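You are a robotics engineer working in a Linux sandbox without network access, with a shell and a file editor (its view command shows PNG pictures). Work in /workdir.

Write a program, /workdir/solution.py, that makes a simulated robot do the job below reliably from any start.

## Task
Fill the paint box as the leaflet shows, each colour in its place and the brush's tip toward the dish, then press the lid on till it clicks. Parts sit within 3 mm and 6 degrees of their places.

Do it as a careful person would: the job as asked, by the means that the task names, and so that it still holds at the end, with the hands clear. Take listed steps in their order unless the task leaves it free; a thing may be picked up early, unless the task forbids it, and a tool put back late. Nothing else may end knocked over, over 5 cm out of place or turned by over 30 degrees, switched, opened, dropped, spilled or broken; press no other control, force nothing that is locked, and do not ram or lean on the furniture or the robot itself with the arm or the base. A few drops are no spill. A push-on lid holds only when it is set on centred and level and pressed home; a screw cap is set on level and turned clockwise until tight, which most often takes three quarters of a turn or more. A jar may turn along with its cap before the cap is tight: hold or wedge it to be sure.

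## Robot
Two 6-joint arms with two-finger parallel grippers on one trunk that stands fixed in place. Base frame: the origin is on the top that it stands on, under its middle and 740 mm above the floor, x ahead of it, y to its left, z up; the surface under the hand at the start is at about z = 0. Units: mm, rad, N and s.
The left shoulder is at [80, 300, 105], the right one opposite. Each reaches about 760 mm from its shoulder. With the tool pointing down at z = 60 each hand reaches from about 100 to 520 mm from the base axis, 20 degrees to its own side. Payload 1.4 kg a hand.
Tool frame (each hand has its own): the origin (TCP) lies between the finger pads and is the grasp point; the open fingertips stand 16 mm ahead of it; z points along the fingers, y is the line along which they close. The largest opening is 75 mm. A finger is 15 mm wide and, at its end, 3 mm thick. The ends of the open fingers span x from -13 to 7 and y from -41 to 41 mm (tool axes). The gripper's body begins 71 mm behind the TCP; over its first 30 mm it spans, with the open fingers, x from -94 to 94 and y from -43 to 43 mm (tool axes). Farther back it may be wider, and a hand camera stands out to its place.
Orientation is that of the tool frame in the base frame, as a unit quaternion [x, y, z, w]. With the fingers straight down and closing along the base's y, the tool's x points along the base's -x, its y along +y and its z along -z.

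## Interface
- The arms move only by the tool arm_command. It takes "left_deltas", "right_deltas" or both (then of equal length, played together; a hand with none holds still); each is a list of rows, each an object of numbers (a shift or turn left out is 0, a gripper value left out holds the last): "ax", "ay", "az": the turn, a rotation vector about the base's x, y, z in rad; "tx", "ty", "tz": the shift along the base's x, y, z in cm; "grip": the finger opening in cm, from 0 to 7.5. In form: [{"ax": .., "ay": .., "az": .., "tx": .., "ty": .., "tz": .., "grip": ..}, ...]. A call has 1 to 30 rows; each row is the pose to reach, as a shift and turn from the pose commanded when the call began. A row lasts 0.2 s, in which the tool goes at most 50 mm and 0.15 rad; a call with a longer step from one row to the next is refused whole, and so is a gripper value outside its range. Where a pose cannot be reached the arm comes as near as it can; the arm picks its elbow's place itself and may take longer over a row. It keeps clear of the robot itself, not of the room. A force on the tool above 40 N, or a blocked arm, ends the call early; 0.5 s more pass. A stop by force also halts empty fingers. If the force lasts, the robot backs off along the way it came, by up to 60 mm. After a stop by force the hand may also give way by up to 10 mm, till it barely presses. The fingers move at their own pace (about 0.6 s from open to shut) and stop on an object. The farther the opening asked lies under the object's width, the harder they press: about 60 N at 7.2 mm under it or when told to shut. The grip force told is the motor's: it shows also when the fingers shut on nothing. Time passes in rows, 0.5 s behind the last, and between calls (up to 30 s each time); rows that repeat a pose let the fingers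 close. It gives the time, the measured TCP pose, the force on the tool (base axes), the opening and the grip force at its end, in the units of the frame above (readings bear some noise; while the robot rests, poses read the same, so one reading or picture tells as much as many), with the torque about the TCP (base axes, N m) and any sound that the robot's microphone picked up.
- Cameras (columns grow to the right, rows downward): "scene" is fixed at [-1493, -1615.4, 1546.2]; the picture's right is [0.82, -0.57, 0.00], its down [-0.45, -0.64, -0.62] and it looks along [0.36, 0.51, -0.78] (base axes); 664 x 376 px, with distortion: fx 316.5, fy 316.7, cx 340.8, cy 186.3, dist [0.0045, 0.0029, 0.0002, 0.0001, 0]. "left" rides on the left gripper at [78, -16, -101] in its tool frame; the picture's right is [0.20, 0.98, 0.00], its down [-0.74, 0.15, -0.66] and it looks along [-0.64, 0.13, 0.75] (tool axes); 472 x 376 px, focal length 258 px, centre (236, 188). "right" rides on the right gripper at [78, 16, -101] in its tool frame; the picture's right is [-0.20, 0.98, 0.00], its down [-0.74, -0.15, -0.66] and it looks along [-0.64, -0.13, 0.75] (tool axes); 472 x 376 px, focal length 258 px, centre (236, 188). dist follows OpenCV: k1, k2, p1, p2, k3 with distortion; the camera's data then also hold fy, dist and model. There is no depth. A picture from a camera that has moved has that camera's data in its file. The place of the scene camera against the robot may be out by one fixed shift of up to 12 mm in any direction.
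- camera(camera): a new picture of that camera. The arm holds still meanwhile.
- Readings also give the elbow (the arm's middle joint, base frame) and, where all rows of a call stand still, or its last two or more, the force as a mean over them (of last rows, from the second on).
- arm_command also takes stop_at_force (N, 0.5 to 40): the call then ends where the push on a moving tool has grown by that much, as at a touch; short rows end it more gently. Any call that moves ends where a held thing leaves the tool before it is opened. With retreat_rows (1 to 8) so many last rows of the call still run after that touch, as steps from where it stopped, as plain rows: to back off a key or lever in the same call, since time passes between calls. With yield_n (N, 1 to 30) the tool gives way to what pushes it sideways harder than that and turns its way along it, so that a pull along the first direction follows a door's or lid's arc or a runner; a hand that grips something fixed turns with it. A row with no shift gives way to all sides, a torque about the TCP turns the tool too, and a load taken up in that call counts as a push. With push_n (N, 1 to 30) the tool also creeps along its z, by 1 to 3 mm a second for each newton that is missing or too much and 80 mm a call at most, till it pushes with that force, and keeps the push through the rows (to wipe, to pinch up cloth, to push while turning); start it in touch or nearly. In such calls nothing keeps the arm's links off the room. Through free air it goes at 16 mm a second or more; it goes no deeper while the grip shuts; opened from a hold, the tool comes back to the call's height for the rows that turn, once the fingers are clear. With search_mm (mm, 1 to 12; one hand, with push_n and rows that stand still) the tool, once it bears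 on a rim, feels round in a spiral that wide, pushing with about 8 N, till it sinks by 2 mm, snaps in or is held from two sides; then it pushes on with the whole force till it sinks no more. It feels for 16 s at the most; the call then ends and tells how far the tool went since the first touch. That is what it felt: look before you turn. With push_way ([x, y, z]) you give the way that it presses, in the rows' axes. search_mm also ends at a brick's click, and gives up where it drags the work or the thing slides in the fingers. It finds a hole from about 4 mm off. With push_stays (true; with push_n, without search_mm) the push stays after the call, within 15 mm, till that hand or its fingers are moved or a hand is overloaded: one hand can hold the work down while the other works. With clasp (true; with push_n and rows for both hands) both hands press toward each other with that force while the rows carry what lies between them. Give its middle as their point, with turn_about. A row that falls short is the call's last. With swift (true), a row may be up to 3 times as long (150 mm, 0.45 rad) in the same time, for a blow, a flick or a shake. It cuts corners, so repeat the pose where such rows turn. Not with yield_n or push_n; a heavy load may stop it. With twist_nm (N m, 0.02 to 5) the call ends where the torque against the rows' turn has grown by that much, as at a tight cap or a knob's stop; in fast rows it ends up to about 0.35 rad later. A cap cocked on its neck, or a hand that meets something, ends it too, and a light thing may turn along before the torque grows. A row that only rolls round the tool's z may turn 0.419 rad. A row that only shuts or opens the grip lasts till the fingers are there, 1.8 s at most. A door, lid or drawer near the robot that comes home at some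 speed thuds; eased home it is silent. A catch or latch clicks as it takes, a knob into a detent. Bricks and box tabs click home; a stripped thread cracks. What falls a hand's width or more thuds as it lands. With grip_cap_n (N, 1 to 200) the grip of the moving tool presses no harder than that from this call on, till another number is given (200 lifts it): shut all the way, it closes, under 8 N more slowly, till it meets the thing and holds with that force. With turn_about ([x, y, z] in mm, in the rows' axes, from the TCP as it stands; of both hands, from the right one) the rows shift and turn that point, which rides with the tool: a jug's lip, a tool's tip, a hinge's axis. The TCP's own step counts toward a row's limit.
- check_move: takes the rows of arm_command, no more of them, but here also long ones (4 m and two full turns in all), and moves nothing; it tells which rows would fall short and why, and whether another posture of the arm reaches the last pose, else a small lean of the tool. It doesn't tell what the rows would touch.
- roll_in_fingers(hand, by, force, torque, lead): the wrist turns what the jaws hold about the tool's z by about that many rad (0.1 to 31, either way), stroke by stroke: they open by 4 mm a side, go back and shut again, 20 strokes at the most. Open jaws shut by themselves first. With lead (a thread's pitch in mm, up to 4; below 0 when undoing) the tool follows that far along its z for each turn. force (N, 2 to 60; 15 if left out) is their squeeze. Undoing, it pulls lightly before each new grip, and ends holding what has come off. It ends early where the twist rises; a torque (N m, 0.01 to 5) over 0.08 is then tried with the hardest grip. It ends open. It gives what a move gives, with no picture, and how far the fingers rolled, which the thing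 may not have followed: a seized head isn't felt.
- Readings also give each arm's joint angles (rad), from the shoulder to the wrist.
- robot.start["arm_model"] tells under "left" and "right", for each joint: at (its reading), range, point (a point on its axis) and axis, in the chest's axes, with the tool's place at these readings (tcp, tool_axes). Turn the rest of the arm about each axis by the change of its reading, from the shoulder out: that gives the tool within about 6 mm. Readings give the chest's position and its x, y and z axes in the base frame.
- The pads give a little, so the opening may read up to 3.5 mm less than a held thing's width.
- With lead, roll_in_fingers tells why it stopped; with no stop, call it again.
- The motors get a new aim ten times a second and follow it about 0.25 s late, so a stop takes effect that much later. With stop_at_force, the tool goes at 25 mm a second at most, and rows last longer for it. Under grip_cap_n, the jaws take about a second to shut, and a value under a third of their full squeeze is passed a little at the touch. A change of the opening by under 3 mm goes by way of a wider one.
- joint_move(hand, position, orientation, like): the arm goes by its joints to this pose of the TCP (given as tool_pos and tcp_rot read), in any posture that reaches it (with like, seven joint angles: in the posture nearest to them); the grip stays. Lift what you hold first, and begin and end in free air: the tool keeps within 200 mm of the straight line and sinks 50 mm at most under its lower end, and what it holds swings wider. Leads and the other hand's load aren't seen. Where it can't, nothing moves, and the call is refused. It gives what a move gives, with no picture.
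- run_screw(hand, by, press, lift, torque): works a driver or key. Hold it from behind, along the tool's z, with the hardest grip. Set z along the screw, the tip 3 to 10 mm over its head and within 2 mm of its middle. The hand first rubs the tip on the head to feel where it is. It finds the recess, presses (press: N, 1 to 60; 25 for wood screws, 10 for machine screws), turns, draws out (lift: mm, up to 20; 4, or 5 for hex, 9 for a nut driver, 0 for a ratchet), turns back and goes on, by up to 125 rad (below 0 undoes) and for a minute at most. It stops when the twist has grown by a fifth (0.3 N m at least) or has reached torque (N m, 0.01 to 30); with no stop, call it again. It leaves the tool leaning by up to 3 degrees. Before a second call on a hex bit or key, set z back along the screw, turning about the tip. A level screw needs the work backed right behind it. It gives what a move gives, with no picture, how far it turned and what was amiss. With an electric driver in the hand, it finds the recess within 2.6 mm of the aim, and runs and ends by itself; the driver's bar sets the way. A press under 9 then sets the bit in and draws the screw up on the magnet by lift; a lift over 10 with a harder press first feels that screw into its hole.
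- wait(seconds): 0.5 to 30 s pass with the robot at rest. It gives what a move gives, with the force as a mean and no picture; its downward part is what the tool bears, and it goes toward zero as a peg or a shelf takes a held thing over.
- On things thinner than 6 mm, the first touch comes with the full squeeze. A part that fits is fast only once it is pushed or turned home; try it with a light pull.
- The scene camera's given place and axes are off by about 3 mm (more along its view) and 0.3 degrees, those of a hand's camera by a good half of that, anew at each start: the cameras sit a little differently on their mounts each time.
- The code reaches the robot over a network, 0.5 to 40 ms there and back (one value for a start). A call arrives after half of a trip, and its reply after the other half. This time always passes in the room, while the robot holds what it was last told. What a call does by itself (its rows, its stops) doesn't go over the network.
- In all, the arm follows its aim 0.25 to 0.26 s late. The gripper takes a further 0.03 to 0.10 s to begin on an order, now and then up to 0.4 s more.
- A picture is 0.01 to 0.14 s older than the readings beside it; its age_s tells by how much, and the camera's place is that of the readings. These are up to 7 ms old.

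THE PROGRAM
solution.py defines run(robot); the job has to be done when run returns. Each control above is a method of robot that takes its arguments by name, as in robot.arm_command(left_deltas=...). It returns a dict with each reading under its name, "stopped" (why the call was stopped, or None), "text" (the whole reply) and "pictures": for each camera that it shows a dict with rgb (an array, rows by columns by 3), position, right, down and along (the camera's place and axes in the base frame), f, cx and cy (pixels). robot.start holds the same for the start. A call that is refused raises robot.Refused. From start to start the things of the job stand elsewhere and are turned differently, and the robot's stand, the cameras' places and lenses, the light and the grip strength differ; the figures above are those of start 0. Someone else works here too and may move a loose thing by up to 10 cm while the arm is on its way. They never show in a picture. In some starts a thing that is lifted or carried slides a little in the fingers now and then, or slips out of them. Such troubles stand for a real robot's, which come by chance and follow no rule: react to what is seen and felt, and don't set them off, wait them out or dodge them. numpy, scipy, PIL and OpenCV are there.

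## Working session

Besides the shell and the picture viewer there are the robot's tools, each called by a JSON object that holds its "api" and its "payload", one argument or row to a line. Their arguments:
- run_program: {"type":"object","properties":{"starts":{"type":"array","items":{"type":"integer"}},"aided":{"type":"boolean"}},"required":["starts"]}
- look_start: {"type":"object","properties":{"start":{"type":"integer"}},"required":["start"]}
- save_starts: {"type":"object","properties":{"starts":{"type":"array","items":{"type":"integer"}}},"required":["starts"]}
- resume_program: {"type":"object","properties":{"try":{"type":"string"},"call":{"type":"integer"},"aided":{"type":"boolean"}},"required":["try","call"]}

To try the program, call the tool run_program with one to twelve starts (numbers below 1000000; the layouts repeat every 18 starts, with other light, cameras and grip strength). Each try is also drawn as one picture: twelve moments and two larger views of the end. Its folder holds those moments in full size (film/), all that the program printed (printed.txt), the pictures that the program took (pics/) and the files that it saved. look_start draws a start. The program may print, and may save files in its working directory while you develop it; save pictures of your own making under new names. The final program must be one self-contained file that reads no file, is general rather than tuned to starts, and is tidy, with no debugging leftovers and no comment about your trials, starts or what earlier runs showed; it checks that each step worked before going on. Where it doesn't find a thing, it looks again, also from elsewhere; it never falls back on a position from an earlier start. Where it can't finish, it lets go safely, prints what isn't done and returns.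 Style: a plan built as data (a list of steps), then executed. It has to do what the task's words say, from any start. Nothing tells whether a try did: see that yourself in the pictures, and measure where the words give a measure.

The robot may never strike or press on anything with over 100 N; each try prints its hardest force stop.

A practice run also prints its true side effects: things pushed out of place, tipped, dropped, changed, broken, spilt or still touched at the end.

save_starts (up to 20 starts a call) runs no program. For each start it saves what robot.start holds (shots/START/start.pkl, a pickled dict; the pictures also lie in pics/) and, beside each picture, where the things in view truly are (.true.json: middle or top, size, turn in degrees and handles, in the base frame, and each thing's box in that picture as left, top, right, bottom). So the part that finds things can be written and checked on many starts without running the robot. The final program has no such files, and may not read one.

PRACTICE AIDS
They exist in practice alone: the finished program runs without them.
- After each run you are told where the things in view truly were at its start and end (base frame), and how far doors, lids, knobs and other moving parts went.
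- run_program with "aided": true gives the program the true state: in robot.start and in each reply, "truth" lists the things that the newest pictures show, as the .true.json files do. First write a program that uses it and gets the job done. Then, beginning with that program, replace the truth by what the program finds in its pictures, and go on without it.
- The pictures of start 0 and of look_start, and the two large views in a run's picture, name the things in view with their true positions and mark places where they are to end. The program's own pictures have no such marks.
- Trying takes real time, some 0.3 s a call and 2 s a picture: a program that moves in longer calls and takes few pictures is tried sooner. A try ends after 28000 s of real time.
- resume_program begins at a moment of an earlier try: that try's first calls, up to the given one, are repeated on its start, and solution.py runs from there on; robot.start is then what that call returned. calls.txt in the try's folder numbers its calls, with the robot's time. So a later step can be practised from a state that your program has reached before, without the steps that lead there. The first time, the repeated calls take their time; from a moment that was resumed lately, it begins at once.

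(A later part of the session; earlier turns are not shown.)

```bash
cd /workdir && cat src/d_view.py src/e_world.py
```

```text
# ---------------------------------------------------------------- pictures


def hue(rgb):
    """Colour features in which brightness counts little."""
    logs = np.log(np.asarray(rgb, np.float32) / 180 + 0.08)
    return logs - 0.7 * logs.mean(-1, keepdims=True)


def nearest(rgb, colours):
    """The index of the nearest of these colours."""
    known = hue([np.add(colour, glare) for colour in colours.values() for glare in GLARES])
    return ((known ** 2).sum(1) - 2 * hue(np.maximum(rgb, 0)) @ known.T).argmin(-1) // len(GLARES)


@dataclass
class Fit:
    T: np.ndarray  # the thing in the camera's frame
    information: np.ndarray  # how firmly the edges fix it
    pull: np.ndarray  # where the edges alone would take it, times the information
    share: float  # of the visible outline, how much lies on an edge of the picture
    extent: float  # how much of the outline is visible


class View:
    """A picture of a hand camera, with the state of the arm that took it."""

    def __init__(self, picture, hand):
        self.hand, self.joints, self.gap = hand, (hand.linkage.q, hand.linkage.play), hand.gap
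        self.rgb = picture["rgb"].astype(np.float32)
        self.focal, self.middle = picture["f"], np.array([picture["cx"], picture["cy"]]) - 0.5
        red, green, blue = np.moveaxis(self.rgb + 8, 2, 0)
        self.channels = dict(grey=self.rgb.mean(2), white=self.rgb.min(2), cool=200 * (blue / red) ** 2,
                             unred=200 * ((green + 30) / (red + 30)) ** 2)
        self.gripper = self.gripper_mask()

    def gripper_mask(self):
        finger = ([(7, 0, 15), (7, 1.5, 15), (-7, 0, 15), (-7, 1.5, 15), (7, 0, -15), (7, 7, -15), (-27, 0, -15)],
                  [(7, 0, -15), (7, 7, -15), (-27, 0, -15), (8, 24, -54), (8, 24, -72), (8, 0, -72), (-60, 0, -72),
                   (-45, 0, -38), (-45, 15, -60)])
        slide = [(6, -38, -62), (6, 22, -62), (6, -38, -80), (6, 22, -80), (-50, -38, -62)]
        hulls = [(part + Y * self.gap / 2) * (1, side, 1) for part in finger for side in (1, -1)]
        hulls += [(slide + Y * self.gap / 2) * (1, self.hand.sign, 1), grid((-8, -60), (-48, 48), (-69, -110))]
        mask = np.zeros(self.rgb.shape[:2], np.uint8)
        for hull in hulls:
            corners = self.pixels(carry(inverse(self.hand.camera.T), hull))
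            cv2.fillConvexPoly(mask, cv2.convexHull(corners.round().astype(np.int32)), 1)
        return cv2.dilate(mask, np.ones((5, 5), np.uint8)) > 0

    def pixels(self, points):
        return points[..., :2] / np.maximum(points[..., 2:], 1) * self.focal + self.middle

    def ground(self, pixels, z):
        """Where these pixels lie at that height, in the base frame."""
        camera = self.hand.camera.pose()
        rays = np.insert((pixels - self.middle) / self.focal, 2, 1, -1) @ camera[:3, :3].T
        return camera[:3, 3] + rays * (z - camera[2, 3]) / np.minimum(rays[..., 2:], -1e-3)

    def shows(self, pixels, past_gripper=True):
        column, row = np.moveaxis(pixels.round().astype(int), -1, 0)
        height, width = self.gripper.shape
        inside = (column > 2) & (row > 2) & (column < width - 3) & (row < height - 3)
        return inside & ~(past_gripper & self.gripper[row * inside, column * inside])

    def overlooks(self, points):
        """Which points of the base frame lie in the picture, and not behind the hand or its load."""
        camera, load = self.hand.camera.pose(), self.hand.load
        shown = self.shows(self.pixels(carry(inverse(camera), points)))
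        return shown & ~load.hides(camera[:3, 3], points) if load else shown

    @staticmethod
    def sample(image, pixels):
        return cv2.remap(image, pixels.astype(np.float32), None, cv2.INTER_CUBIC, borderMode=cv2.BORDER_REPLICATE)

    @cached_property
    def floor(self):
        return self.ground(np.dstack(np.indices(self.gripper.shape)[::-1]), PAN.size[2])

    @cached_property
    def on_table(self):
        return ((self.floor[..., :2] > AREA[0]) & (self.floor[..., :2] < AREA[1])).all(2) & ~self.gripper

    @cached_property
    def tint(self):
        """The picture with the light divided out, by the colour of the bare table nearby."""
        logs = np.log(self.rgb + 8)
        light = logs.mean(2)
        cast = logs - light[..., None]
        warmth = cast[..., 0] - cast[..., 2]
        area = self.on_table if self.on_table.any() else ~self.gripper
        pale = area & (light >= np.percentile(light[area], 40))
        pale &= warmth <= np.percentile(warmth[pale], 60)
        bare = area & (norm(cast - np.median(cast[pale], 0)) < 0.09) & (light > np.median(light[pale]) - 0.6)
        sums = np.dstack([self.rgb, np.ones_like(light)]) * (bare[..., None] + np.float32(1e-6))
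        sums = cv2.resize(sums, None, fx=1 / 8, fy=1 / 8, interpolation=cv2.INTER_AREA)
        sums = cv2.GaussianBlur(sums, (0, 0), 2) + 0.02 * cv2.GaussianBlur(sums, (0, 0), 8) + 1e-4 * sums.mean((0, 1))
        return 180 * self.rgb / (1 + cv2.resize(sums[..., :3] / sums[..., 3:], light.shape[::-1]))

    @cached_property
    def labels(self):
        return nearest(self.tint, COLOURS)

    def colour_map(self, colour):
        """From 0 to 1: how far each pixel has that colour."""
        if colour == "china":
            return np.clip((self.tint[..., 2] - 150) / 70, 0, 1)
        if colour == "steel":
            return np.clip(self.tint[..., 2] / (self.tint[..., 0] + 1) * 10 - 10.7, 0, 1)
        return (self.labels == list(COLOURS).index(colour)).astype(np.float32)

    def blobs(self, paint):
        """The middles of all patches of that paint that are as large as a pan."""
        mask = (self.colour_map(paint) * self.on_table).astype(np.uint8)
        _, _, boxes, middles = cv2.connectedComponentsWithStats(mask)
        found = []
        for (x, y, w, h, count), middle in zip(boxes[1:], middles[1:]):
            if count > 25 and self.shows(grid((x, x + w), (y, y + h))).all():
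                a, b, c = self.ground(middle + [(0, 0), (1, 0), (0, 1)], PAN.size[2])
                if 120 < count * norm(np.cross(b - a, c - a)) < 450 and count > 0.35 * w * h:
                    found.append(middle)
        return found

    def trace(self, outline, T, visible):
        """The visible outline at T: its points, their pixels and the way to their brighter side."""
        F = outline.facing(inverse(T)[:3, 3])
        points, U = outline.points[visible], T @ F
        pixels = self.pixels(carry(U, points))
        across = unit(self.pixels(carry(U, points + outline.along[visible])) - pixels)[:, ::-1] * (1, -1)
        brighter = self.pixels(carry(U, points + outline.bright[visible])) - pixels
        return carry(F, points), pixels, across * np.sign((brighter * across).sum(1, keepdims=True))

    def slopes(self, points, T, ways):
        """How far each point's pixel goes along its way for a step of the pose T."""
        seen = carry(T, points)
        shift = (np.c_[ways, -(ways * seen[:, :2]).sum(1) / seen[:, 2]] * self.focal / seen[:, 2:]) @ T[:3, :3]
        return np.c_[shift, np.cross(points, shift)]

    def nearest_edges(self, channel, pixels, ways, reach):
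        """From each pixel along its way: the place of a near rise in brightness, and its weight."""
        steps = np.arange(-reach - 1, reach + 1.01, 0.5)
        lines = pixels[:, None] + steps[:, None] * ways[:, None]
        aside = ways[:, None, ::-1] * (1, -1)
        values = sum(self.sample(self.channels[channel], lines + k * aside) for k in (-1.2, 0, 1.2)) / 3
        rise, steps = values[:, 2:] - values[:, :-2], steps[1:-1]
        contrast = np.maximum(rise, 0) / (abs(values[:, 1:-1]) + 25)
        peaks = (rise[:, 1:-1] >= rise[:, :-2]) & (rise[:, 1:-1] > rise[:, 2:])
        merit = peaks * (np.sqrt(contrast) * np.exp(-0.8 * (steps / reach) ** 2))[:, 1:-1]
        i, k = np.arange(len(pixels)), merit.argmax(1) + 1
        a, b, c = rise[i, k - 1], rise[i, k], rise[i, k + 1]
        distance = steps[k] + 0.5 * np.clip(0.5 * (a - c) / np.minimum(a - 2 * b + c, -1e-6), -1, 1)
        return pixels + distance[:, None] * ways, np.clip((contrast[i, k] - 0.015) / 0.06, 0, 1) * merit.any(1)

    def alignments(self, outline, T, visible, reach, turn):
        """The three poses within reach pixels and that turn of T at which the outline meets the most edges."""
        down, right = np.gradient(cv2.GaussianBlur(np.log(self.channels[outline.channel] + 25), (0, 0), 0.9))
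        scale = ~self.gripper / (np.hypot(right, down) + 0.04)
        right, down = np.pad(right * scale, reach), np.pad(down * scale, reach)
        shifts = np.arange(-reach, reach + 1)
        middle = pose(outline.points[visible].mean(0))
        chosen = np.flatnonzero(visible)[::visible.sum() // 150 + 1]
        angles = np.linspace(-turn, turn, 2 * int(turn / 0.02) + 1) * (turn > 0.02)
        turned, merits = [T @ middle @ flat(0, 0, 0, angle) @ inverse(middle) for angle in angles], []
        for U in turned:
            _, pixels, ways = self.trace(outline, U, chosen)
            inside = self.shows(pixels)
            (column, row), ways = pixels[inside].round().astype(int).T + reach, ways[inside]
            at = row[:, None, None] + shifts[:, None], column[:, None, None] + shifts
            merits.append(np.tensordot(ways[:, 0], right[at], 1) + np.tensordot(ways[:, 1], down[at], 1))
        merits, seen = np.array(merits), (T @ middle)[:3, 3]
        for _ in range(3):
            i, row, column = np.unravel_index(merits.argmax(), merits.shape)
            yield swung(seen, seen + np.r_[shifts[[column, row]], 0] * seen[2] / self.focal) @ turned[i]
            merits[:, np.hypot(shifts[:, None] - shifts[row], shifts - shifts[column]) < 3.5] = -np.inf

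    def fit(self, outline, T, visible, expected, doubt, reaches):
        """Draws the outline from T onto the picture's edges. It is expected at a pose with that covariance.

        A seventh unknown is how far bright areas bleed into dark ones.
        """
        prior, bleed = block_diag(np.linalg.inv(doubt), 1 / 0.15 ** 2), 0.0
        for reach in reaches:
            points, pixels, ways = self.trace(outline, T, visible)
            found, strength = self.nearest_edges(outline.channel, pixels, ways, reach)
            for width in (0.8, 0.45, 0.3):
                misses = ((found - self.pixels(carry(T, points))) * ways).sum(1) - bleed
                slopes = np.c_[self.slopes(points, T, ways), np.ones(len(points))]
                weighed = slopes.T * strength / (1 + (misses / (reach * width)) ** 2) ** 2 / 0.5 ** 2
                information, pull = weighed @ slopes, weighed @ misses
                step = np.linalg.solve(information + prior, pull + prior @ np.r_[offset(T, expected), -bleed])
                T, bleed = nudged(T, step[:6]), bleed + step[6]
        met = (abs(misses - slopes @ step) < 0.7) & (strength > 0.15)
        crosswise = abs(outline.along[visible, 1]) > 0.7
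        pull -= information @ step
        through_bleed = information[:6, 6] / (information[6, 6] + prior[6, 6])
        return Fit(T, information[:6, :6] - np.outer(through_bleed, information[6, :6]),
                   pull[:6] - through_bleed * (pull[6] - prior[6, 6] * bleed),
                   min(met.mean(), (met[crosswise].sum() + 4) / (crosswise.sum() + 4)), len(points) / outline.at_once)
# ---------------------------------------------------------------- finding and following the things

SLIDE = 2, 0.2, 1.5, 0.005, 0.08, 0.005  # how a thing may shift and turn between the fingers


class Thing(Frame):
    def __init__(self, belief, name, kind):
        super().__init__(belief, None, np.eye(4), np.ones(6))
        self.name, self.kind, self.known = name, kind, False

    @property
    def shaded(self):
        """Whether it lies in the shade of the fingers that hold it."""
        return bool(self.kind.held and self.parent and not isinstance(self.parent, Thing))

    @property
    def outline(self):
        return self.kind.held if self.shaded else self.kind.outline

    def play(self, by):
        """Shifts and turns that move its edges by about that much."""
        length, width, _ = self.kind.size
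        return by * np.array([1, 1, 1, (self.kind is not BRUSH) / width, 1.5 / length, 1.5 / length])

    def within(self, other):
        return self is other or isinstance(self.parent, Thing) and self.parent.within(other)

    def hides(self, eye, points):
        """Which points lie in the thing or behind it, as seen from the eye."""
        own = inverse(self.pose() @ SHEET if self.kind is LEAFLET else self.pose())
        x, y, z = self.kind.size
        low, high = ((-215, -5, -30), (215, 305, 0)) if self.kind is LEAFLET else ((-x / 2, -y / 2, 0), (x / 2, y / 2, z))
        eye, points = carry(own, eye), carry(own, points)
        a, b = ((np.add(side, margin) - points) / (eye - points + 1e-9) for side, margin in ((low, -0.7), (high, 0.7)))
        return np.maximum(np.minimum(a, b).max(-1), 0) < np.minimum(np.maximum(a, b).min(-1), 1)

    def distance(self, points):
        """How far the points lie outside the thing, as seen from above; below 0 inside it."""
        return off_block(carry(inverse(self.pose()), points)[..., :2], np.divide(self.kind.size[:2], 2))


class World:
    """All things of the job, and how pictures correct what is believed of them."""

    def __init__(self, belief):
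        kinds = {"leaflet": LEAFLET, "lid": LID, "box": BOX, "rail": RAIL, "one tray": TRAY, "other tray": TRAY,
                 "brush": BRUSH, **dict.fromkeys(PAINTS, PAN), "dish": DISH, "rest": REST}
        self.belief = belief
        self.things = {name: Thing(belief, name, kind) for name, kind in kinds.items()}

    def others(self, *but):
        return [thing for thing in self.things.values() if thing.known and thing not in but]

    def beneath(self, thing):
        """What the fingers may come close to when they take the thing."""
        kinds = (BOX, RAIL) if thing.pose()[2, 3] > 5 else ()
        return [other for other in self.others() if other.kind in kinds or (thing.kind, other.kind) == (BRUSH, REST)]

    def under(self, thing, place):
        """What the thing would lie on at that place."""
        return [other for other in self.others() if other.kind in (TRAY, LID, BOX, RAIL) and other.distance(place) < 0
                and not other.within(thing) and other.pose()[2, 3] < 15 and thing.kind not in (TRAY, LEAFLET)]

    def floor(self, thing, place):
        tops = [4.0 if other.kind is TRAY else other.pose()[2, 3] + other.kind.size[2] for other in self.under(thing, place)]
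        return max(tops, default=0.0)

    def lay(self, thing, x, y, yaw, askew):
        """Takes the thing to lie loose at about that place. The brush may lie on its rest."""
        length, width, _ = thing.kind.size
        z, doubt = self.floor(thing, (x, y, 0)), (0.15, 0.002, 0.002)
        if askew or z > 4:
            doubt = (4.0, 4 / width, 4 / length)
        if thing.kind is BRUSH:
            z, doubt = max(z, 7.0), (4.0, 0.002, doubt[2])
        thing.assume(None, flat(x, y, z, yaw), (3, 3, *doubt, min(0.02 + 3 / length, 0.1)))

    def visible(self, view, thing, T):
        """Which points of the thing's outline would show with it at T in the camera's frame."""
        outline, eye = thing.outline, inverse(T)[:3, 3]
        seen, camera = carry(T @ outline.facing(eye), outline.points), view.hand.camera.pose()
        visible = (unit(eye - outline.points) * outline.shows).sum(1) > (0.25 if thing.shaded else 0.05)
        visible |= ~outline.shows.any(1)
        visible &= view.shows(view.pixels(seen), not thing.shaded) & (seen[:, 2] > 20) & (norm(seen) < 520)
        for other in self.others(thing) if visible.any() else []:
            visible[visible] = ~other.hides(camera[:3, 3], carry(camera, seen[visible]))
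        return visible

    def match(self, view, thing):
        """The fit of the thing near where it is believed to be, or None if too little of it can show."""
        expected, rows = thing.seen_from(view.hand.camera)
        outline, visible = thing.outline, self.visible(view, thing, expected)
        if visible.sum() < 24:
            return None
        doubt = 4 * rows @ self.belief.P @ rows.T + np.diag([0.3, 0.3, 0.3, 0.003, 0.003, 0.003]) ** 2
        points, _, ways = view.trace(outline, expected, visible)
        slopes = view.slopes(points, expected, ways)
        reach = 1.5 * np.sqrt(np.percentile((slopes @ doubt * slopes).sum(1), 90))
        starts = view.alignments(outline, expected, visible, int(min(reach + 1, 24)), min(doubt[5, 5] ** 0.5, 0.12))
        fits = []
        for T in itertools.chain([expected], starts if reach > 2 else []):
            shown = self.visible(view, thing, T)
            if shown.sum() >= max(24, 0.6 * visible.sum()):
                fits.append(view.fit(outline, T, shown, expected, doubt, (3, 2, 1.5, 1.5)))
                if fits[-1].share > 0.92:
                    break
        return max(fits, key=lambda fit: fit.share)

    @staticmethod
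    def evidence(view, frame, fit, blur):
        """A fit as rows and misses for the filter."""
        T, rows = frame.seen_from(view.hand.camera)
        sight = unit(inverse(T)[:3, 3])
        floor = block_diag(blur[0] ** 2 * np.eye(3) + blur[1] ** 2 * np.outer(sight, sight),
                           np.diag([3 * blur[2], 3 * blur[2], blur[2] / 2]) ** 2)
        covariance = np.linalg.inv(fit.information + 1e-6 * np.eye(6))
        whiten = np.linalg.inv(np.linalg.cholesky((covariance + covariance.T) / 2 + floor))
        return whiten @ rows, whiten @ (offset(T, fit.T) + covariance @ fit.pull)

    def paint_of(self, view, T):
        """The paint of a pan at T in the camera's frame."""
        pixels = view.pixels(carry(T, patch(4, 5, PAN.size[2], 3)))
        return list(PAINTS)[nearest(np.median(view.sample(view.tint, pixels[None])[0], 0), PAINTS)]

    @staticmethod
    def bristles(view, T):
        """How plainly a bright ferrule and a dark tip show on a brush at T in the camera's frame."""
        spots = grid((41, 45, 49, 61, 63, 65), (0, -6.5, 6.5), [4.5]).reshape(6, 3, 3)
        pixels = view.pixels(carry(T @ BRUSH.outline.facing(inverse(T)[:3, 3]), spots))
        ferrule, tip = np.log(abs(view.sample(view.channels["white"], pixels)) + 15).reshape(2, 3, 3).mean(1)
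        slender = max(ferrule[0] - ferrule[1:].max(), tip[1:].min() - tip[0])
        return min(ferrule[0] - tip[0], slender) * view.shows(pixels).all()

    def credit(self, view, thing, fit):
        """How plainly the fit shows the thing where it was expected: 1 at best, 0 if it is not to be believed."""
        surprise = self.belief.surprise(*self.evidence(view, thing, fit, thing.kind.blur))
        wrong_paint = thing.kind is PAN and not thing.shaded and self.paint_of(view, fit.T) != thing.name
        return 0.0 if fit.share < 0.6 or wrong_paint else (2 * fit.share - 1) * max(1 - surprise / 60, 0)

    def follow(self, view, thing):
        """Corrects the belief by the thing's outline, and gives the fit's credit, or None if the thing is out of view."""
        fit = thing.kind.outline and self.match(view, thing)
        credit = fit and self.credit(view, thing, fit)
        if credit:
            self.belief.absorb(lambda: self.evidence(view, thing, fit, thing.kind.blur))
        return credit

    def track(self, view, thing):
        """Follows a thing with all that is in it, and gives those of them that are seen.

        If one fits poorly, the thing may have been pushed. Some of them are then tried as the first to be found anew.
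        """
        def attempt(first):
            credits = {other: self.follow(view, other) for other in sorted(family, key=lambda other: other is not first)}
            return {other: credit for other, credit in credits.items() if credit is not None}

        family, before = [other for other in self.others() if other.within(thing)], self.belief.state()
        credits, state = attempt(thing), self.belief.state()
        to_beat = sum(credits.values()) + 0.3 + 0.02 * len(credits)
        for first in dict.fromkeys([*sorted(credits, key=credits.get, reverse=True)[:2], thing]):
            if min(credits.values(), default=1) > 0.4:
                break
            self.belief.restore(before)
            thing.loosen(SLIDE if thing.parent else (3, 3, 0, 0, 0, 0.02 + 3 / thing.kind.size[0]))
            if sum((anew := attempt(first)).values()) > to_beat:
                credits, state, to_beat = anew, self.belief.state(), sum(anew.values())
        self.belief.restore(state)
        return [other for other in credits if credits[other]]

    def take_in(self, view):
        """Corrects the belief by a picture, and gives the things that it shows about where they were believed."""
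        outermost = [thing for thing in self.others() if not isinstance(thing.parent, Thing)]
        return [seen for thing in outermost for seen in self.track(view, thing)]

    def sight_fingers(self, view):
        """Corrects the camera's place on the hand by the outline of the fingers."""
        hand, outline = view.hand, fingers(view.gap)
        expected = inverse(hand.camera.T)
        doubt = np.diag([3, 3, 3, 0.003, 0.003, 0.003]) ** 2
        fit = view.fit(outline, expected, slice(None), expected, doubt, (12, 8, 5, 3, 2, 1.5))
        if fit.share > 0.6:
            self.belief.absorb(lambda: self.evidence(view, hand.tool, fit, (0.2, 0.5, 0.01)))

    def calibrate(self, views):
        """A first estimate of the arms' errors: a pan seen in several pictures lies at one place."""
        sightings = {paint: [] for paint in PAINTS if paint != "grey"}
        for view in views:
            view.hand.place(*view.joints)
            for paint, seen in sightings.items():
                seen += [(view, pixel, view.ground(pixel, PAN.size[2])) for pixel in view.blobs(paint)]
        agreed = []
        for paint, seen in sightings.items():
            group = max(([b for b in seen if norm(b[2] - a[2]) < 50] for a in seen), key=len, default=[])
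            if len(group) > 1:
                self.things[paint].assume(None, flat(*group[0][2][:2]), (100, 100, 1.5, 0, 0, 0))
                agreed += [(self.things[paint], view, pixel) for view, pixel, _ in group]
        widths = iter((60, 30, 15, 8, 5, 4, 4))

        def measure():
            width, all_rows, all_misses = next(widths), [], []
            for pan, view, pixel in agreed:
                view.hand.linkage.place(*view.joints)
                T, rows = pan.seen_from(view.hand.camera)
                top = np.array([Z * PAN.size[2]] * 2)
                miss = pixel - view.pixels(carry(T, top[0]))
                weight = 0.4 / (1 + (norm(miss) / width) ** 2)
                all_rows.append(weight * view.slopes(top, T, np.eye(2)) @ rows)
                all_misses.append(weight * miss)
            return np.vstack(all_rows), np.concatenate(all_misses)

        if agreed:
            self.belief.absorb(measure, rounds=7)
            self.belief.P *= 2

    def pan_places(self, pan, views, askew):
        """Places (x, y, yaw) at which a patch of the pan's paint has a pan's outline."""
        tilt = 0.3 if askew else 0.01
        places, doubt = [], np.diag([3, 3, 3, tilt, tilt, 0.3]) ** 2
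        for view in views:
            view.hand.place(*view.joints)
            for pixel in view.blobs(pan.name):
                z = self.floor(pan, view.ground(pixel, PAN.size[2]))
                x, y, _ = view.ground(pixel, z + PAN.size[2])
                camera, fits = view.hand.camera.pose(), []
                for yaw in np.arange(6) * np.pi / 6:
                    T = inverse(camera) @ flat(x, y, z, yaw)
                    visible = self.visible(view, pan, T)
                    if visible.sum() >= 24:
                        fits.append(view.fit(PAN.outline, T, visible, T, doubt, (2.5, 2, 1.5)))
                best = max(fits, key=lambda fit: fit.share, default=None)
                if best and best.share > 0.7:
                    places.append((best.share, *(camera @ best.T)[:2, 3], yaw_of(camera @ best.T)))
        distinct = []
        for _, *place in sorted(places, reverse=True):
            if all(norm(np.subtract(place, other)[:2]) > 8 or abs(wrap(place[2] - other[2], np.pi)) > 0.4 for other in distinct):
                distinct.append(place)
        return distinct

    def mark_places(self, thing, views, cell=3.0):
        """Places (x, y, yaw) at which the pictures, laid flat, have the colours of the thing's marks."""
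        colour, having, lacking = thing.kind.marks
        points = np.r_[having, lacking]
        weights = np.r_[np.ones(len(having)) / len(having), -np.ones(len(lacking)) / len(lacking)]
        cells = np.dstack(np.meshgrid(*(np.arange(*ends, cell) for ends in AREA.T), 0, indexing="ij"))
        maps = {}
        for z in set(points[:, 2]):
            total, count = 0, 1e-3
            for view in views:
                view.hand.place(*view.joints)
                seen = carry(inverse(view.hand.camera.pose()), cells + Z * z)
                weight = view.overlooks(cells + Z * z) * (300 / np.maximum(norm(seen), 300)) ** 6
                total += weight * (2 * view.sample(view.colour_map(colour), view.pixels(seen)) - 1)
                count += weight
            maps[z] = (total / count).astype(np.float32)
        half = int(norm(points[:, :2]).max() / cell) + 1
        yaws = np.arange(0, thing.kind.period, 2 / half)
        merits = np.zeros((len(yaws), *cells.shape[:2]), np.float32)
        for (i, yaw), z in itertools.product(enumerate(yaws), maps):
            stencil, level = np.zeros((2 * half + 1,) * 2, np.float32), points[:, 2] == z
            at = (carry(flat(0, 0, 0, yaw), points[level])[:, :2] / cell).round().astype(int) + half
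            np.add.at(stencil, tuple(at.T), weights[level])
            merits[i] += cv2.filter2D(maps[z], -1, stencil, borderType=cv2.BORDER_CONSTANT)
        best, places = merits.max(0), []
        for other in self.others():
            if not other.within(thing):
                best[other.distance(cells) < 0] *= 0 if other.kind in (thing.kind, LEAFLET) else 0.7
        while best.max() > 0.35 and len(places) < (8 if thing.kind is DISH else 4):
            i, j = np.unravel_index(best.argmax(), best.shape)
            x, y, yaw = *cells[i, j, :2], yaws[merits[:, i, j].argmax()]
            places.append((x, y, yaw))
            if thing.kind in (BOX, BRUSH):  # their colours hardly tell one end from the other
                places.append((*carry(flat(x, y, 0, yaw), 2 * HANDLE * (thing.kind is BRUSH))[:2], yaw + np.pi))
            best[off_block(carry(inverse(flat(x, y, 0, yaw)), cells), np.divide(thing.kind.size, 2)) < 8] = 0
        return places

    def merit(self, thing, place, views, askew):
        """How well these pictures bear out that the thing lies at that place, with all that is in it."""
        self.lay(thing, *place, askew)
        family = [other for other in self.things.values() if other.within(thing)]
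        beyond_ends = carry(thing.pose(), np.outer((1, -1), X) * 0.6 * thing.kind.size[0])
        fits, plain, pinned = [], False, False
        for view in views:
            view.hand.place(*view.joints)
            seen = {other: fit for other in family if (fit := self.match(view, other)) and self.credit(view, other, fit)}
            fits += seen.values()
            plain |= sum(fit.extent for fit in seen.values() if fit.share > 0.72) > 0.5
            if thing.kind is BRUSH:
                pinned |= bool(seen) and self.bristles(view, seen[thing].T) > 0.45
            elif any(other.kind is PAN for other in family):
                pinned |= any(other.kind in (PAN, LID) for other in seen)
            else:
                pinned |= bool(seen) and view.overlooks(beyond_ends).any()
        on_something = thing.T[2, 3] > 7.5
        return plain * pinned * sum((fit.share - 0.6) * fit.extent for fit in fits) / (4 if on_something else 1)

    def discover(self, thing, views, askew=False):
        """Searches these pictures all over for the thing. If it is not in them, the belief stays."""
        before = self.belief.state()
        places = self.pan_places(thing, views, askew) if thing.kind is PAN else self.mark_places(thing, views)
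        merits = [self.merit(thing, place, views, askew) if thing.kind.outline else 1 for place in places]
        if max(merits, default=0) <= 0:
            self.belief.restore(before)
            return False
        self.lay(thing, *places[np.argmax(merits)], askew)
        thing.known = True
        for view in views:
            view.hand.place(*view.joints)
            for other in self.others():
                if other.within(thing):
                    self.follow(view, other)
        return True

    def rediscover(self, thing, view):
        thing.known = False
        return any(self.discover(thing, [view], askew) for askew in (False, True))
```

```bash
cd /workdir && cat src/f_arm.py src/g_planner.py
```

```text
# ---------------------------------------------------------------- moving an arm

TIP = pose(Z * 14.5)  # the end of the fingers in the tool frame


class Setback(Exception):
    """A try did not work out."""


class Defeat(Exception):
    """The job cannot be finished."""


def drawn_in(q):
    """A posture high over the table that faces the same way."""
    return np.r_[np.clip(q[0], -2, 1.0), -0.1, 1.8, 1.35, 1.57, q[5]]


class Arm(Hand):
    """Moves are planned in joint readings. Friction keeps each joint behind its command, so the command leads."""

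    def __init__(self, robot, belief, side):
        super().__init__(belief, robot.start, side)
        self.robot, self.command, self.reply = robot, self.chain.zero, robot.start
        self.grasp, self.clicked = None, False
        self.friction = 1e-3 * np.array([[8, 19, 17, 13, 11, 12], [5, 14, 16, 12, 12, 12]])  # backward, forward
        self.stuck = np.zeros(6)

    @property
    def q(self):
        return self.linkage.q

    @property
    def bearing(self):
        """The force with which the tool bears on what is under it."""
        return self.reply[self.side + "_wrist_force"][2]

    def joints_for(self, T, near=None, margin=0.03):
        """The readings at which the tool truly is at T, or None."""
        if near is None:
            wrist = carry(T, (-45, 0, -165)) - self.chain.points[0]
            turn = np.arctan2(wrist[1], wrist[0])
            roll = wrap(yaw_of(T[:3, :3] @ DOWN) - turn)
            if abs(roll) > 2.4 or norm(wrist) > 620:
                return None
            near = np.array([-self.sign * turn, 0.2, 1.7, 1.2, 1.57, self.sign * roll])
        true = q = self.chain.solve(T @ inverse(self.tool.T), near, -0.2)
        if true is None:
            return None
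        for _ in range(2):
            q = true - self.linkage.causes(q, np.sign(q - self.q)) @ self.linkage.errors
        return q if (q > self.chain.low + margin).all() and (q < self.chain.high - margin).all() else None

    def tool_at(self, q):
        """About where the tool truly is at these readings."""
        return self.chain.reach(q + self.linkage.mix @ self.linkage.errors)[0]

    def would_see(self, q, points):
        """From 0 to 1: how well the camera would show each point in that posture."""
        x, y, z = (seen := carry(inverse(self.tool_at(q) @ self.camera.T), points)).T
        shown, camera = (abs(x) < 0.8 * z) & (y > -0.62 * z) & (y < 0.5 * abs(x) - 0.15 * z), self.camera.pose()
        if self.load:
            shown &= ~self.load.hides(camera[:3, 3], carry(camera, seen))
        return shown * np.clip((500 - norm(seen)) / 200, 0, 1)

    def distance(self, q, points):
        """The least distance of these points from the arm's stand, shoulder and upper arm in that posture."""
        base, shoulder, elbow = self.chain.links(q)[2][:3]
        return min(off_line(points, base * (1, 1, 0), base).min() - 40, norm(points - shoulder).min() - 50,
                   off_line(points, shoulder, elbow).min() - 42)

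    def reached(self, q):
        if q is None:
            raise Setback(f"the {self.side} arm does not reach there")
        return q

    def rows(self, commands):
        origin, turn, rows = self.chain.reach(self.command)[0], 0 * Z, []
        for q in commands:
            T = self.chain.reach(q)[0]
            short = rotvec(T[:3, :3] @ origin[:3, :3].T)
            turn = min(short, short - 2 * np.pi * unit(short), key=lambda vector: norm(vector - turn))
            rows.append(dict(zip(("tx", "ty", "tz", "ax", "ay", "az"), np.r_[(T - origin)[:3, 3] / 10, turn].tolist())))
        return rows

    def hindrance(self, commands):
        """What the robot has against these joint commands, of which those at the ends are checked most closely."""
        checked = np.unique(np.round((1 - np.cos(np.linspace(0, np.pi, 30))) / 2 * (len(commands) - 1))).astype(int)
        rows = self.rows(np.clip(commands, self.chain.low + 0.002, self.chain.high - 0.002)[checked])
        try:
            return self.robot.check_move(**{self.side + "_deltas": rows})["text"].partition("fall short")[2]
        except self.robot.Refused as refusal:
            return str(refusal)

    def can_work(self, *postures):
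        """Whether the arm can come down through these postures, once the other arm is out of the way."""
        if any(q is None for q in postures):
            return False
        leeway = np.array([0, 0.015, 0.012, 0.008, 0, 0])
        hindrance = self.hindrance([*np.linspace(drawn_in(self.q), drawn_in(postures[0]), 6), *postures, postures[-1] + leeway])
        return not hindrance or "other arm" in hindrance

    def play(self, commands, opening=None):
        """Sends joint commands as rows. False if the robot cut the call short."""
        commands = np.clip(commands, self.chain.low + 0.002, self.chain.high - 0.002)
        for i in range(0, len(commands), 30):
            rows = self.rows(commands[i:i + 30])
            if opening is not None and i == 0:
                rows[0]["grip"] = float(np.clip(opening, 0, 75)) / 10
            try:
                self.reply = self.robot.arm_command(**{self.side + "_deltas": rows})
            except self.robot.Refused:
                return False
            self.read(self.reply)
            self.clicked |= any(sound in self.reply["text"].partition("heard")[2] for sound in ("snap", "click"))
            if self.reply["stopped"] or any(words in self.reply["text"] for words in ("out of reach", "now the measured")):
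                self.hold_here()
                return False
            self.command = commands[i:i + 30][-1]
        return True

    def hold_here(self):
        """Makes the present posture the commanded one, from which the next rows count."""
        T, self.command = self.chain.reach(self.q)[0], self.q
        if "now the measured" not in self.reply["text"]:
            with suppress(self.robot.Refused):
                self.robot.joint_move(hand=self.side, position=T[:3, 3].tolist(), like=np.insert(self.q, 2, 0).tolist(),
                                      orientation=Rotation.from_matrix(T[:3, :3]).as_quat().tolist())

    def grip(self, opening):
        self.play([self.command] * 3, opening)

    def lead(self, q, way):
        """How far the command has to lie ahead of joints that go that way (each from -1 to 1)."""
        lead = np.where(way > 0, self.friction[1], self.friction[0])
        lead[1] += 0.016 * (norm(self.chain.reach(q)[0][:2, 3] - self.chain.points[0, :2]) - 260) / 300
        return lead * way

    def commands(self, postures, pace=30.0):
        """The commands that take the arm through these postures, pace mm a row at most."""
        commands, q = [], self.q
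        for goal in postures:
            way = np.clip((goal - q) / 0.003, -1, 1)
            path = [self.chain.reach(between)[0] for between in np.linspace(q, goal, 5)]
            steps = np.array([offset(a, b) for a, b in zip(path, path[1:])])
            count = int(4 * max(norm(steps[:, :3]).max() / pace, norm(steps[:, 3:]).max() / 0.12)) + 1
            commands += [between + self.lead(between, way) for between in np.linspace(q, goal, count + 1)]
            q = goal
        return commands

    def move(self, postures, opening=None, pace=30.0, rest=2):
        commands = self.commands(postures, pace)
        if not self.play(commands + commands[-1:] * rest, opening):
            raise Setback(f"the {self.side} arm was stopped on its way")

    def nudge(self, change):
        """Moves joints by a little, and learns their friction from where they end."""
        before, way = self.q, np.sign(change)
        goal = before + change + (way - self.linkage.play) * Linkage.PLAY * abs(way) * (1, 0, 0, 1, 1, 1)
        self.stuck *= np.sign(self.stuck) == way
        lead = self.lead(goal, way)
        command = np.where(way, goal + lead + self.stuck, self.idle())
        if not self.play([(self.command + command) / 2] + [command] * 3):
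            raise Setback(f"the {self.side} arm was stopped on its way")
        moved = (self.q - before) * way > np.minimum(0.0015, abs(goal - before) / 2)
        self.stuck = np.where(moved, 0, np.clip(self.stuck + 0.002 * way, -0.012, 0.012))
        learnt = self.friction + 0.4 * moved * np.clip((command - self.q - lead) * way, -0.004, 0.004) * [way < 0, way > 0]
        self.friction = np.clip(learnt, 0.003, 0.03)

    def glide(self, T, opening=None, pace=15.0, rest=2):
        """Takes the tool straight to T."""
        start, postures = self.tool.pose(), [self.q]
        step = offset(start, T)
        for share in np.linspace(0, 1, int(norm(step[:3]) / 30) + 2)[1:]:
            postures.append(self.reached(self.joints_for(nudged(start, step * share), postures[-1], 0)))
        self.move(postures[1:], opening, pace, rest)

    def miss(self, point, goal):
        """From a frame on the tool to its goal: the shift and turn, and how each joint acts on them, in base axes."""
        now = self.tool.pose() @ point
        axes = block_diag(now[:3, :3], now[:3, :3])
        return axes @ offset(now, goal), axes @ adjoint(inverse(self.tool.T @ point)) @ self.linkage.steps

    def aim(self, point, goal):
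        """The change of the shoulder and the wrist that takes a frame on the tool to its goal, and its effects."""
        miss, steps = self.miss(point, goal)
        change = np.zeros(6)
        change[[1, 3, 4, 5]] = np.linalg.solve(steps[np.ix_([0, 1, 2, 5], [1, 3, 4, 5])], miss[[0, 1, 2, 5]])
        return change, steps

    def trim(self, point, goal, above=0.0, across=0.5, height=1.0, turn=0.01):
        """Brings a frame on the tool to where the shoulder alone would lower it by above onto its goal.

        The wrist does the fine work, since the big joints move in jerks.
        """
        for _ in range(12):
            change, steps = self.aim(point, goal)
            change[1] += above / steps[2, 1]
            matters = (norm(steps[:2].T) * abs(change) > across) | (abs(steps[5] * change) > turn)
            matters[1] = abs(steps[2, 1] * change[1]) > height
            if not matters.any():
                break
            self.nudge(np.clip(change, -0.05, 0.05) * matters)

    def lower(self, depth):
        """Goes down by the shoulder alone, which keeps the aim: that far, or till the tool bears on something."""
        down = np.eye(6)[1] / -self.miss(TIP, np.eye(4))[1][2, 1]
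        before, free = self.q, self.bearing
        start = np.where(down, self.q + self.lead(self.q, np.sign(down * depth)), self.idle())
        commands = np.linspace(start, start + down * depth, 5)
        for _ in range(3):
            went = self.play([*commands, commands[-1]])
            left = depth - (self.q - before)[1] / down[1]
            if not went or left < 1 or self.bearing - free > 4:
                break
            commands = [self.command + down * min(left, 3)] * 2

    def press(self, force):
        """Presses straight down, ever harder, till there is a click or that force is reached; then eases off."""
        T, commands = self.chain.reach(self.command)[0], [self.command]
        for depth in range(8, 70, 4):
            commands.append(self.reached(self.chain.solve(pose(-Z * depth) @ T, commands[-1])))
            if not self.play(commands[-1:] * 4):
                return
            if self.clicked or self.bearing > force:
                break
        self.play(np.linspace(commands[-1], commands[0], 6))

    def idle(self):
        """A command under which no joint moves."""
        return self.q + np.clip(self.command - self.q, -self.friction[0] / 2, self.friction[1] / 2)
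# ---------------------------------------------------------------- choosing grasps and ways

PARK = np.array([-0.6, -0.3, 2.0, 1.4, 1.57, 0.0])  # the posture of the arm that is not at work
HOVER = 45.0  # how high over a grasp the hand arrives
DETOUR = 3.0  # the cost of setting a thing down to take it anew
POST, MAST = 62.0, 32.0  # the radii of the trunk's foot and of what stands on it
GUARD = 37, 102, 71  # the half sides of the block round an arm's stand out of which the robot keeps the hands

# Where the fingertips go on each kind (along it, and how high), and how far they open to let go.
HOLDS = {RAIL: (0, 4.4, 10), PAN: (0, 5.9, 10), DISH: (0, 5.9, 7), BRUSH: (-14, 2.0, 4.5), LID: (0, 7.0, 16),
         BOX: (0, 2.0, 14)}
SMALL = PAN, DISH
LEANS = (0, 7, -7, 15, -15, 25, -25, 35, -35, 45)  # degrees about the line along which the fingers close


@dataclass(eq=False)
class Grasp:
    T: np.ndarray  # the tool in the thing's frame
    width: float  # between the shut fingers
    span: float  # between the open fingers
    cost: float
    exact: bool  # good enough to set the thing into its place


@dataclass
class Carriage:
    arm: Arm
    grasp: Grasp
    opening: float
    stops: list  # the poses of the thing at which it is taken and left
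    cost: float


def raised(T, height):
    return pose(Z * height) @ T


@cache
def grasps(kind):
    """Grasps from above. A small thing in a tight spot can also be taken off its middle, or askew."""
    middle, height, _ = HOLDS[kind]
    small, found = kind in SMALL, []
    shifts = {0: 0, **({5: 1.6, -5: 1.6, 9: 3, -9: 3} if small else {35: 2.5, -35: 2.5} if kind is not BRUSH else {})}
    manners = [(shift, lean, 0, 0) for shift in shifts for lean in LEANS]
    manners += [(0, lean, roll, twist) for lean in LEANS[5:] for roll in (0, 12, -12, 22, -22) for twist in (0, 20, -20)
                if small and (roll or twist)]
    for (shift, lean, roll, twist), quarter in itertools.product(manners, range(0, 4, 1 if small else 2)):
        length, width = kind.size[quarter % 2], kind.size[1 - quarter % 2]
        cost = shifts[shift] + abs(lean) / 10 + (roll / 12) ** 2 + abs(twist) / 12
        exact = abs(lean) <= 25 if kind is LID else abs(lean) <= 15 and not shift and not (kind is PAN and quarter % 2)
        lean, roll, twist = np.radians((lean, roll, twist))
        z = height + 3 * abs(lean) + width / 5 * abs(roll)
        T = flat(middle, 0, z, quarter * np.pi / 2 + twist) @ pose(X * shift, rot(X * roll) @ rot(-Y * lean) @ DOWN)
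        found.append(Grasp(T @ inverse(TIP), width, width + 0.8 * length * abs(twist) + 6 * abs(roll), cost, exact))
    return found


@cache
def hand_points(sign, gap):
    """Points on the fingers, and on the rest of the left (1) or right (-1) hand, in the tool frame."""
    levels = ((14.5, -7, 3), (9, -11, 3.8), (3, -15, 4.6), (-5, -20, 5.8), (-15, -27, 7))  # z, back edge, thickness
    finger = np.vstack([grid(np.linspace(back, 7, 8), (0, thick), [z]) for z, back, thick in levels]) + Y * gap / 2
    slides = grid((-60, -25, 4), (-gap / 2 - 23, 0, gap / 2 + 23), (-50, -75))
    camera = grid((58, 93), (-32, -19, -6), (-100, -121)) * (1, sign, 1)
    return np.r_[finger, finger * (1, -1, 1)], np.r_[slides, grid((-94, -45), (-45, 0, 45), (-71, -130, -200)), camera]


class Planner:
    def __init__(self, world, arms):
        self.world, self.arms, self.failures = world, arms, Counter()

    def room(self, points, *ignored):
        """The least distance of these points from the things and from the trunk's foot."""
        gaps = [np.maximum(norm(points[:, :2]) - POST, points[:, 2] - 40)]
        for thing in self.world.others(*ignored):
            if thing.kind is LEAFLET:
                x, y, z = carry(inverse(thing.pose() @ SHEET), points).T
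                gaps.append(np.max([abs(x) - 210, y - 305, z], 0) - 5)
            else:
                beside = abs(thing.distance(points) + 2) - 2 if thing.kind is TRAY else thing.distance(points)
                gaps.append(np.maximum(beside, points[:, 2] - thing.pose()[2, 3] - thing.kind.size[2]))
        return np.min(gaps)

    def clearance(self, arm, T, gap, *ignored):
        """How much room the hand has among the things with the tool at T. Its body is to keep 12 mm more."""
        fingertips, body = (carry(T, points) for points in hand_points(arm.sign, round(gap)))
        return min(self.room(fingertips, *ignored), self.room(body, *ignored) - 12, body[:, 2].min() - 12)

    def elbow_room(self, arm, q, gap):
        """How much room the hand has from the robot, both truly and as the robot's own guard reckons it."""
        points = np.vstack(hand_points(arm.sign, round(gap)))
        reckoned, true = carry(arm.chain.links(q)[0], points), carry(arm.tool_at(q), points)
        stands = (off_block(reckoned - other.chain.points[0] * (1, 1, 0), GUARD).min() for other in self.arms)
        return min(*stands, self.off_robot(arm, q, np.r_[reckoned, true]))

    def off_robot(self, arm, q, points):
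        """The least distance of these points from the trunk and the arms, with this arm in that posture."""
        return min(norm(points[:, :2]).min() - MAST, *(other.distance(q if other is arm else PARK, points) for other in self.arms))

    def load_room(self, arm, q):
        """How much room the hand's load has from the robot."""
        if not arm.load:
            return np.inf
        x, y, z = arm.load.kind.size
        return self.off_robot(arm, q, carry(arm.tool_at(q) @ arm.load.T, ring(x / 2, y / 2, z, 20))) - 20

    def strain(self, arm, T, gap):
        """How near the arm is to its limits at T and on the way down to it."""
        low = arm.joints_for(T, margin=0.1)
        high = None if low is None else arm.joints_for(raised(T, 12), low, 0.04)
        room = -np.inf if high is None else self.elbow_room(arm, high, gap)
        if room < -3:
            return np.inf
        spare = np.minimum(low - arm.chain.low, arm.chain.high - low).min()
        return 12 * max(0.25 - spare, 0) + 3 * max(0.8 - low[2], 0) + max(30 - room, 0) ** 2 / 70

    def hover(self, arm, T, height=HOVER):
        """The joints over the tool pose T, or None. Far out the hand has to lean for that, close in to back away."""
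        tip = (T @ TIP)[:3, 3]
        out = unit((tip - arm.chain.points[0]) * (1, 1, 0))
        for shift in np.linspace(0, max(height - 9, 0), 5):
            tools = (pose(tip + Z * height + unit(out + X / 2) * shift, rot(np.cross(out, Z) * lean) @ T[:3, :3]) @ inverse(TIP)
                     for lean in np.arange(0, 0.8, 0.05))
            q = next((q for q in map(arm.joints_for, tools) if q is not None), None)
            if q is None or norm(tip - arm.chain.points[0]) > 300 or min(self.elbow_room(arm, q, 45) - 18, self.load_room(arm, q)) > 0:
                break
        return q

    def opening(self, arm, thing, grasp):
        """The cost and the width of the opening with which the fingers best pass between the thing and its neighbours."""
        def risk(room):
            return 6 * np.exp(-max(room, 0) / 1.3) + 2 * max(-room, 0)

        T, ignored = thing.pose() @ grasp.T, [thing, *self.world.beneath(thing)]
        return min((risk(spare / 2) + risk(self.clearance(arm, T, grasp.span + spare, *ignored)), grasp.span + spare)
                   for spare in (16, 12, 9, 7, 5))

    def pickups(self, thing, limit):
        """The ways to take hold of the thing."""
        for arm, grasp in itertools.product(self.arms, grasps(thing.kind)):
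            strain = self.strain(arm, thing.pose() @ grasp.T, grasp.span + 14) if grasp.cost < limit else np.inf
            if strain < np.inf:
                risk, opening = self.opening(arm, thing, grasp)
                cost = grasp.cost + strain + risk + self.failures[thing, arm, grasp] * (1 + strain / 2)
                yield Carriage(arm, grasp, opening, [thing.pose()], cost)

    def onward(self, thing, carriages, targets):
        """These carriages, each continued to each of the targets that it reaches."""
        flush = [other for other in self.world.others() if other.within(thing) or other.kind in (BOX, RAIL)]
        for carriage, target in itertools.product(carriages, targets):
            T, gap = target @ carriage.grasp.T, carriage.grasp.width + 6
            strain = self.strain(carriage.arm, T, gap)
            if strain < np.inf:
                cost = carriage.cost + 1.5 * strain + max(2 - self.clearance(carriage.arm, T, gap, *flush), 0)
                yield replace(carriage, stops=carriage.stops + [target], cost=cost)

    def cheapest(self, carriages, limit=30.0):
        """The cheapest of the carriages in which the arm keeps clear of the robot."""
        for carriage in sorted(carriages, key=lambda carriage: carriage.cost):
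            arm, tools = carriage.arm, [stop @ carriage.grasp.T for stop in carriage.stops]
            if carriage.cost < limit and all(arm.can_work(self.hover(arm, T), arm.joints_for(T)) for T in tools):
                return carriage
        return None

    def endings(self, thing, targets):
        """The ways to set the thing onto one of the targets."""
        holds = [Carriage(arm, grasp, 0, [], grasp.cost) for arm in self.arms for grasp in grasps(thing.kind) if grasp.exact]
        return list(self.onward(thing, holds, targets))

    def fetch(self, thing, targets):
        """A carriage to one of the targets, or only a pickup where the thing is better taken anew from elsewhere."""
        for limit in (1.55, 30.0):
            pickups = list(self.pickups(thing, limit))
            if first := self.cheapest(pickups, limit):
                break
        last = self.cheapest(self.endings(thing, targets))
        if not first or not last:
            raise Setback(f"no arm reaches the {thing.name}" + ("'s place" if first else ""))
        level = tilt_of(thing.pose()) < 0.1 and (thing.kind not in SMALL or thing.pose()[2, 3] < 6.5)
        exact = [pickup for pickup in pickups if pickup.grasp.exact and level]
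        return self.cheapest(self.onward(thing, exact, targets), first.cost + last.cost + DETOUR) or first

    def slide(self, box, home, thing, targets):
        """A carriage that leaves the box near its home and makes the targets in it much easier to reach, or None."""
        def effort(T):
            ending = self.cheapest(self.endings(thing, [T @ inverse(box.pose()) @ target for target in targets]))
            return ending.cost if ending else 30.0

        def free(T):
            points = carry(T, ring(*np.divide(BOX.size[:2], 2), 0, 10))
            stands = min(off_block(points - arm.chain.points[0] * (1, 1, 0), GUARD).min() for arm in self.arms)
            return min(stands, self.room(points, *(other for other in self.world.others() if other.within(box)))) > 4

        now = effort(box.pose())
        if now < 2 * DETOUR:
            return None
        places = [home @ flat(far * np.cos(way), far * np.sin(way), 0, yaw)
                  for far, way, yaw in grid((18, 34), np.arange(8) * np.pi / 4, (0, 0.15, -0.15))]
        efforts = sorted(((effort(T), T) for T in filter(free, places)), key=lambda pair: pair[0])
        better = [T for cost, T in efforts[:3] if cost < now - DETOUR]
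        return self.cheapest(self.onward(box, list(self.pickups(box, 30.0)), better))

    def free_spots(self, thing, bases):
        """Poses on the bare table, the nearest to easy reach from these arm bases first."""
        spots = grid(np.arange(100, 480, 10), np.arange(-300, 560, 10), [0], np.arange(12) * np.pi / 6)
        x, y = np.array(thing.kind.size[:2]) / 2
        turned = np.array([carry(flat(0, 0, 0, yaw), patch(x, y, 0, 15)) for yaw in spots[:12, 3]])
        points = spots[:, None, :3] + np.tile(turned, (len(spots) // 12, 1, 1))
        room = np.min([other.distance(points).min(1) for other in self.world.others(thing)], 0)
        room = np.minimum(room, norm(spots[:, :2]) - 130)
        cost = np.maximum(30 - room, 0) * 4 + np.where(room < 12, np.inf, 0)
        cost += np.max([abs(norm(spots[:, :2] - base[:2]) - 280) for base in bases], 0)
        cost += norm(spots[:, :2] - thing.pose()[:2, 3]) / 8
        for _ in range(5):
            if cost.min() < np.inf:
                here = norm(spots[:, :2] - spots[cost.argmin(), :2])
                yield [flat(*spot) for spot in spots[(here == 0) & (cost < np.inf)]]
                cost[here < 50] = np.inf

    def relay(self, thing, held, targets):
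        """A pose on the bare table that the held thing can be left at, to be brought to one of the targets from there."""
        ends = sorted(self.endings(thing, targets), key=lambda end: end.cost)
        last = self.cheapest(ends) or held
        ends = [end for end in ends if end.arm is last.arm and end.cost >= last.cost][:4] or [held]
        found = []
        for spots in self.free_spots(thing, [held.arm.chain.points[0], last.arm.chain.points[0]]):
            for carriage in self.onward(thing, [held], spots):
                spot = carriage.stops[0]
                carriage.cost += min(end.cost + self.strain(end.arm, spot @ end.grasp.T, end.grasp.width + 14) for end in ends)
                found.append(replace(carriage, cost=carriage.cost + len(found) / 100))
        best = self.cheapest(found)
        if not best:
            raise Setback(f"there is no free spot for the {thing.name}")
        return best.stops[0]

    def above(self, arm, T, yaws, height):
        """Postures with the fingertips that high over T and the hand turned by these yaws, the easiest first."""
        tools = [flat(*T[:3, 3], yaw_of(T) + yaw) @ pose(axes=DOWN) @ inverse(TIP) for yaw in yaws]
        postures = [q for q in (self.hover(arm, tool, height) for tool in tools) if q is not None]
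        return filter(arm.can_work, sorted(postures, key=lambda q: abs(q[5]) - min(self.elbow_room(arm, q, arm.gap), 25) / 10))

    def room_at(self, arm, q):
        """How much room the hand and its load have in that posture, when passing over the table."""
        T = arm.tool_at(q)
        least = min(self.clearance(arm, T, arm.gap, arm.load), (T @ TIP)[2, 3] - 28, self.elbow_room(arm, q, arm.gap) - 4)
        if not arm.load:
            return least
        underside = carry(T @ arm.load.T, ring(*np.divide(arm.load.kind.size[:2], 2), 0, 25))
        return min(least, self.room(underside, arm.load), underside[:, 2].min() - 15, self.load_room(arm, q))

    def way(self, arm, goal):
        """Postures that lead to the goal, clear of the robot and with the most room for the hand and its load."""
        def backed_off(q):
            T = arm.tool_at(q)
            out = unit((T[:3, 3] - arm.chain.points[0]) * (1, 1, 0))
            behind = arm.joints_for(pose(80 * unit(out + 2 * X) + 15 * Z) @ T, q)
            return q if behind is None else behind

        def postures(way):
            return [q for a, b in zip([arm.q] + way, way) for q in np.linspace(a, b, int(abs(b - a).max() / 0.12) + 3)[1:]]

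        here, there = drawn_in(arm.q), drawn_in(goal)
        ahead = [np.r_[0, here[1:]], np.r_[0, there[1:]]]
        middles = [[], [(here + there) / 2], [here, there], [here, *ahead, there]]
        ways = [[*middle, goal] for middle in middles] + [[backed_off(arm.q), *middle, backed_off(goal), goal] for middle in middles]
        enough, merits = min(self.room_at(arm, arm.q) - 1, self.room_at(arm, goal) - 1, 10), []
        for way in ways:
            room = min(self.room_at(arm, q) for q in postures(way)) - 1000 * bool(arm.hindrance(arm.commands(way)))
            if room > enough:
                return way
            merits.append(room - len(merits) / 2)
        return ways[np.argmax(merits)]
```

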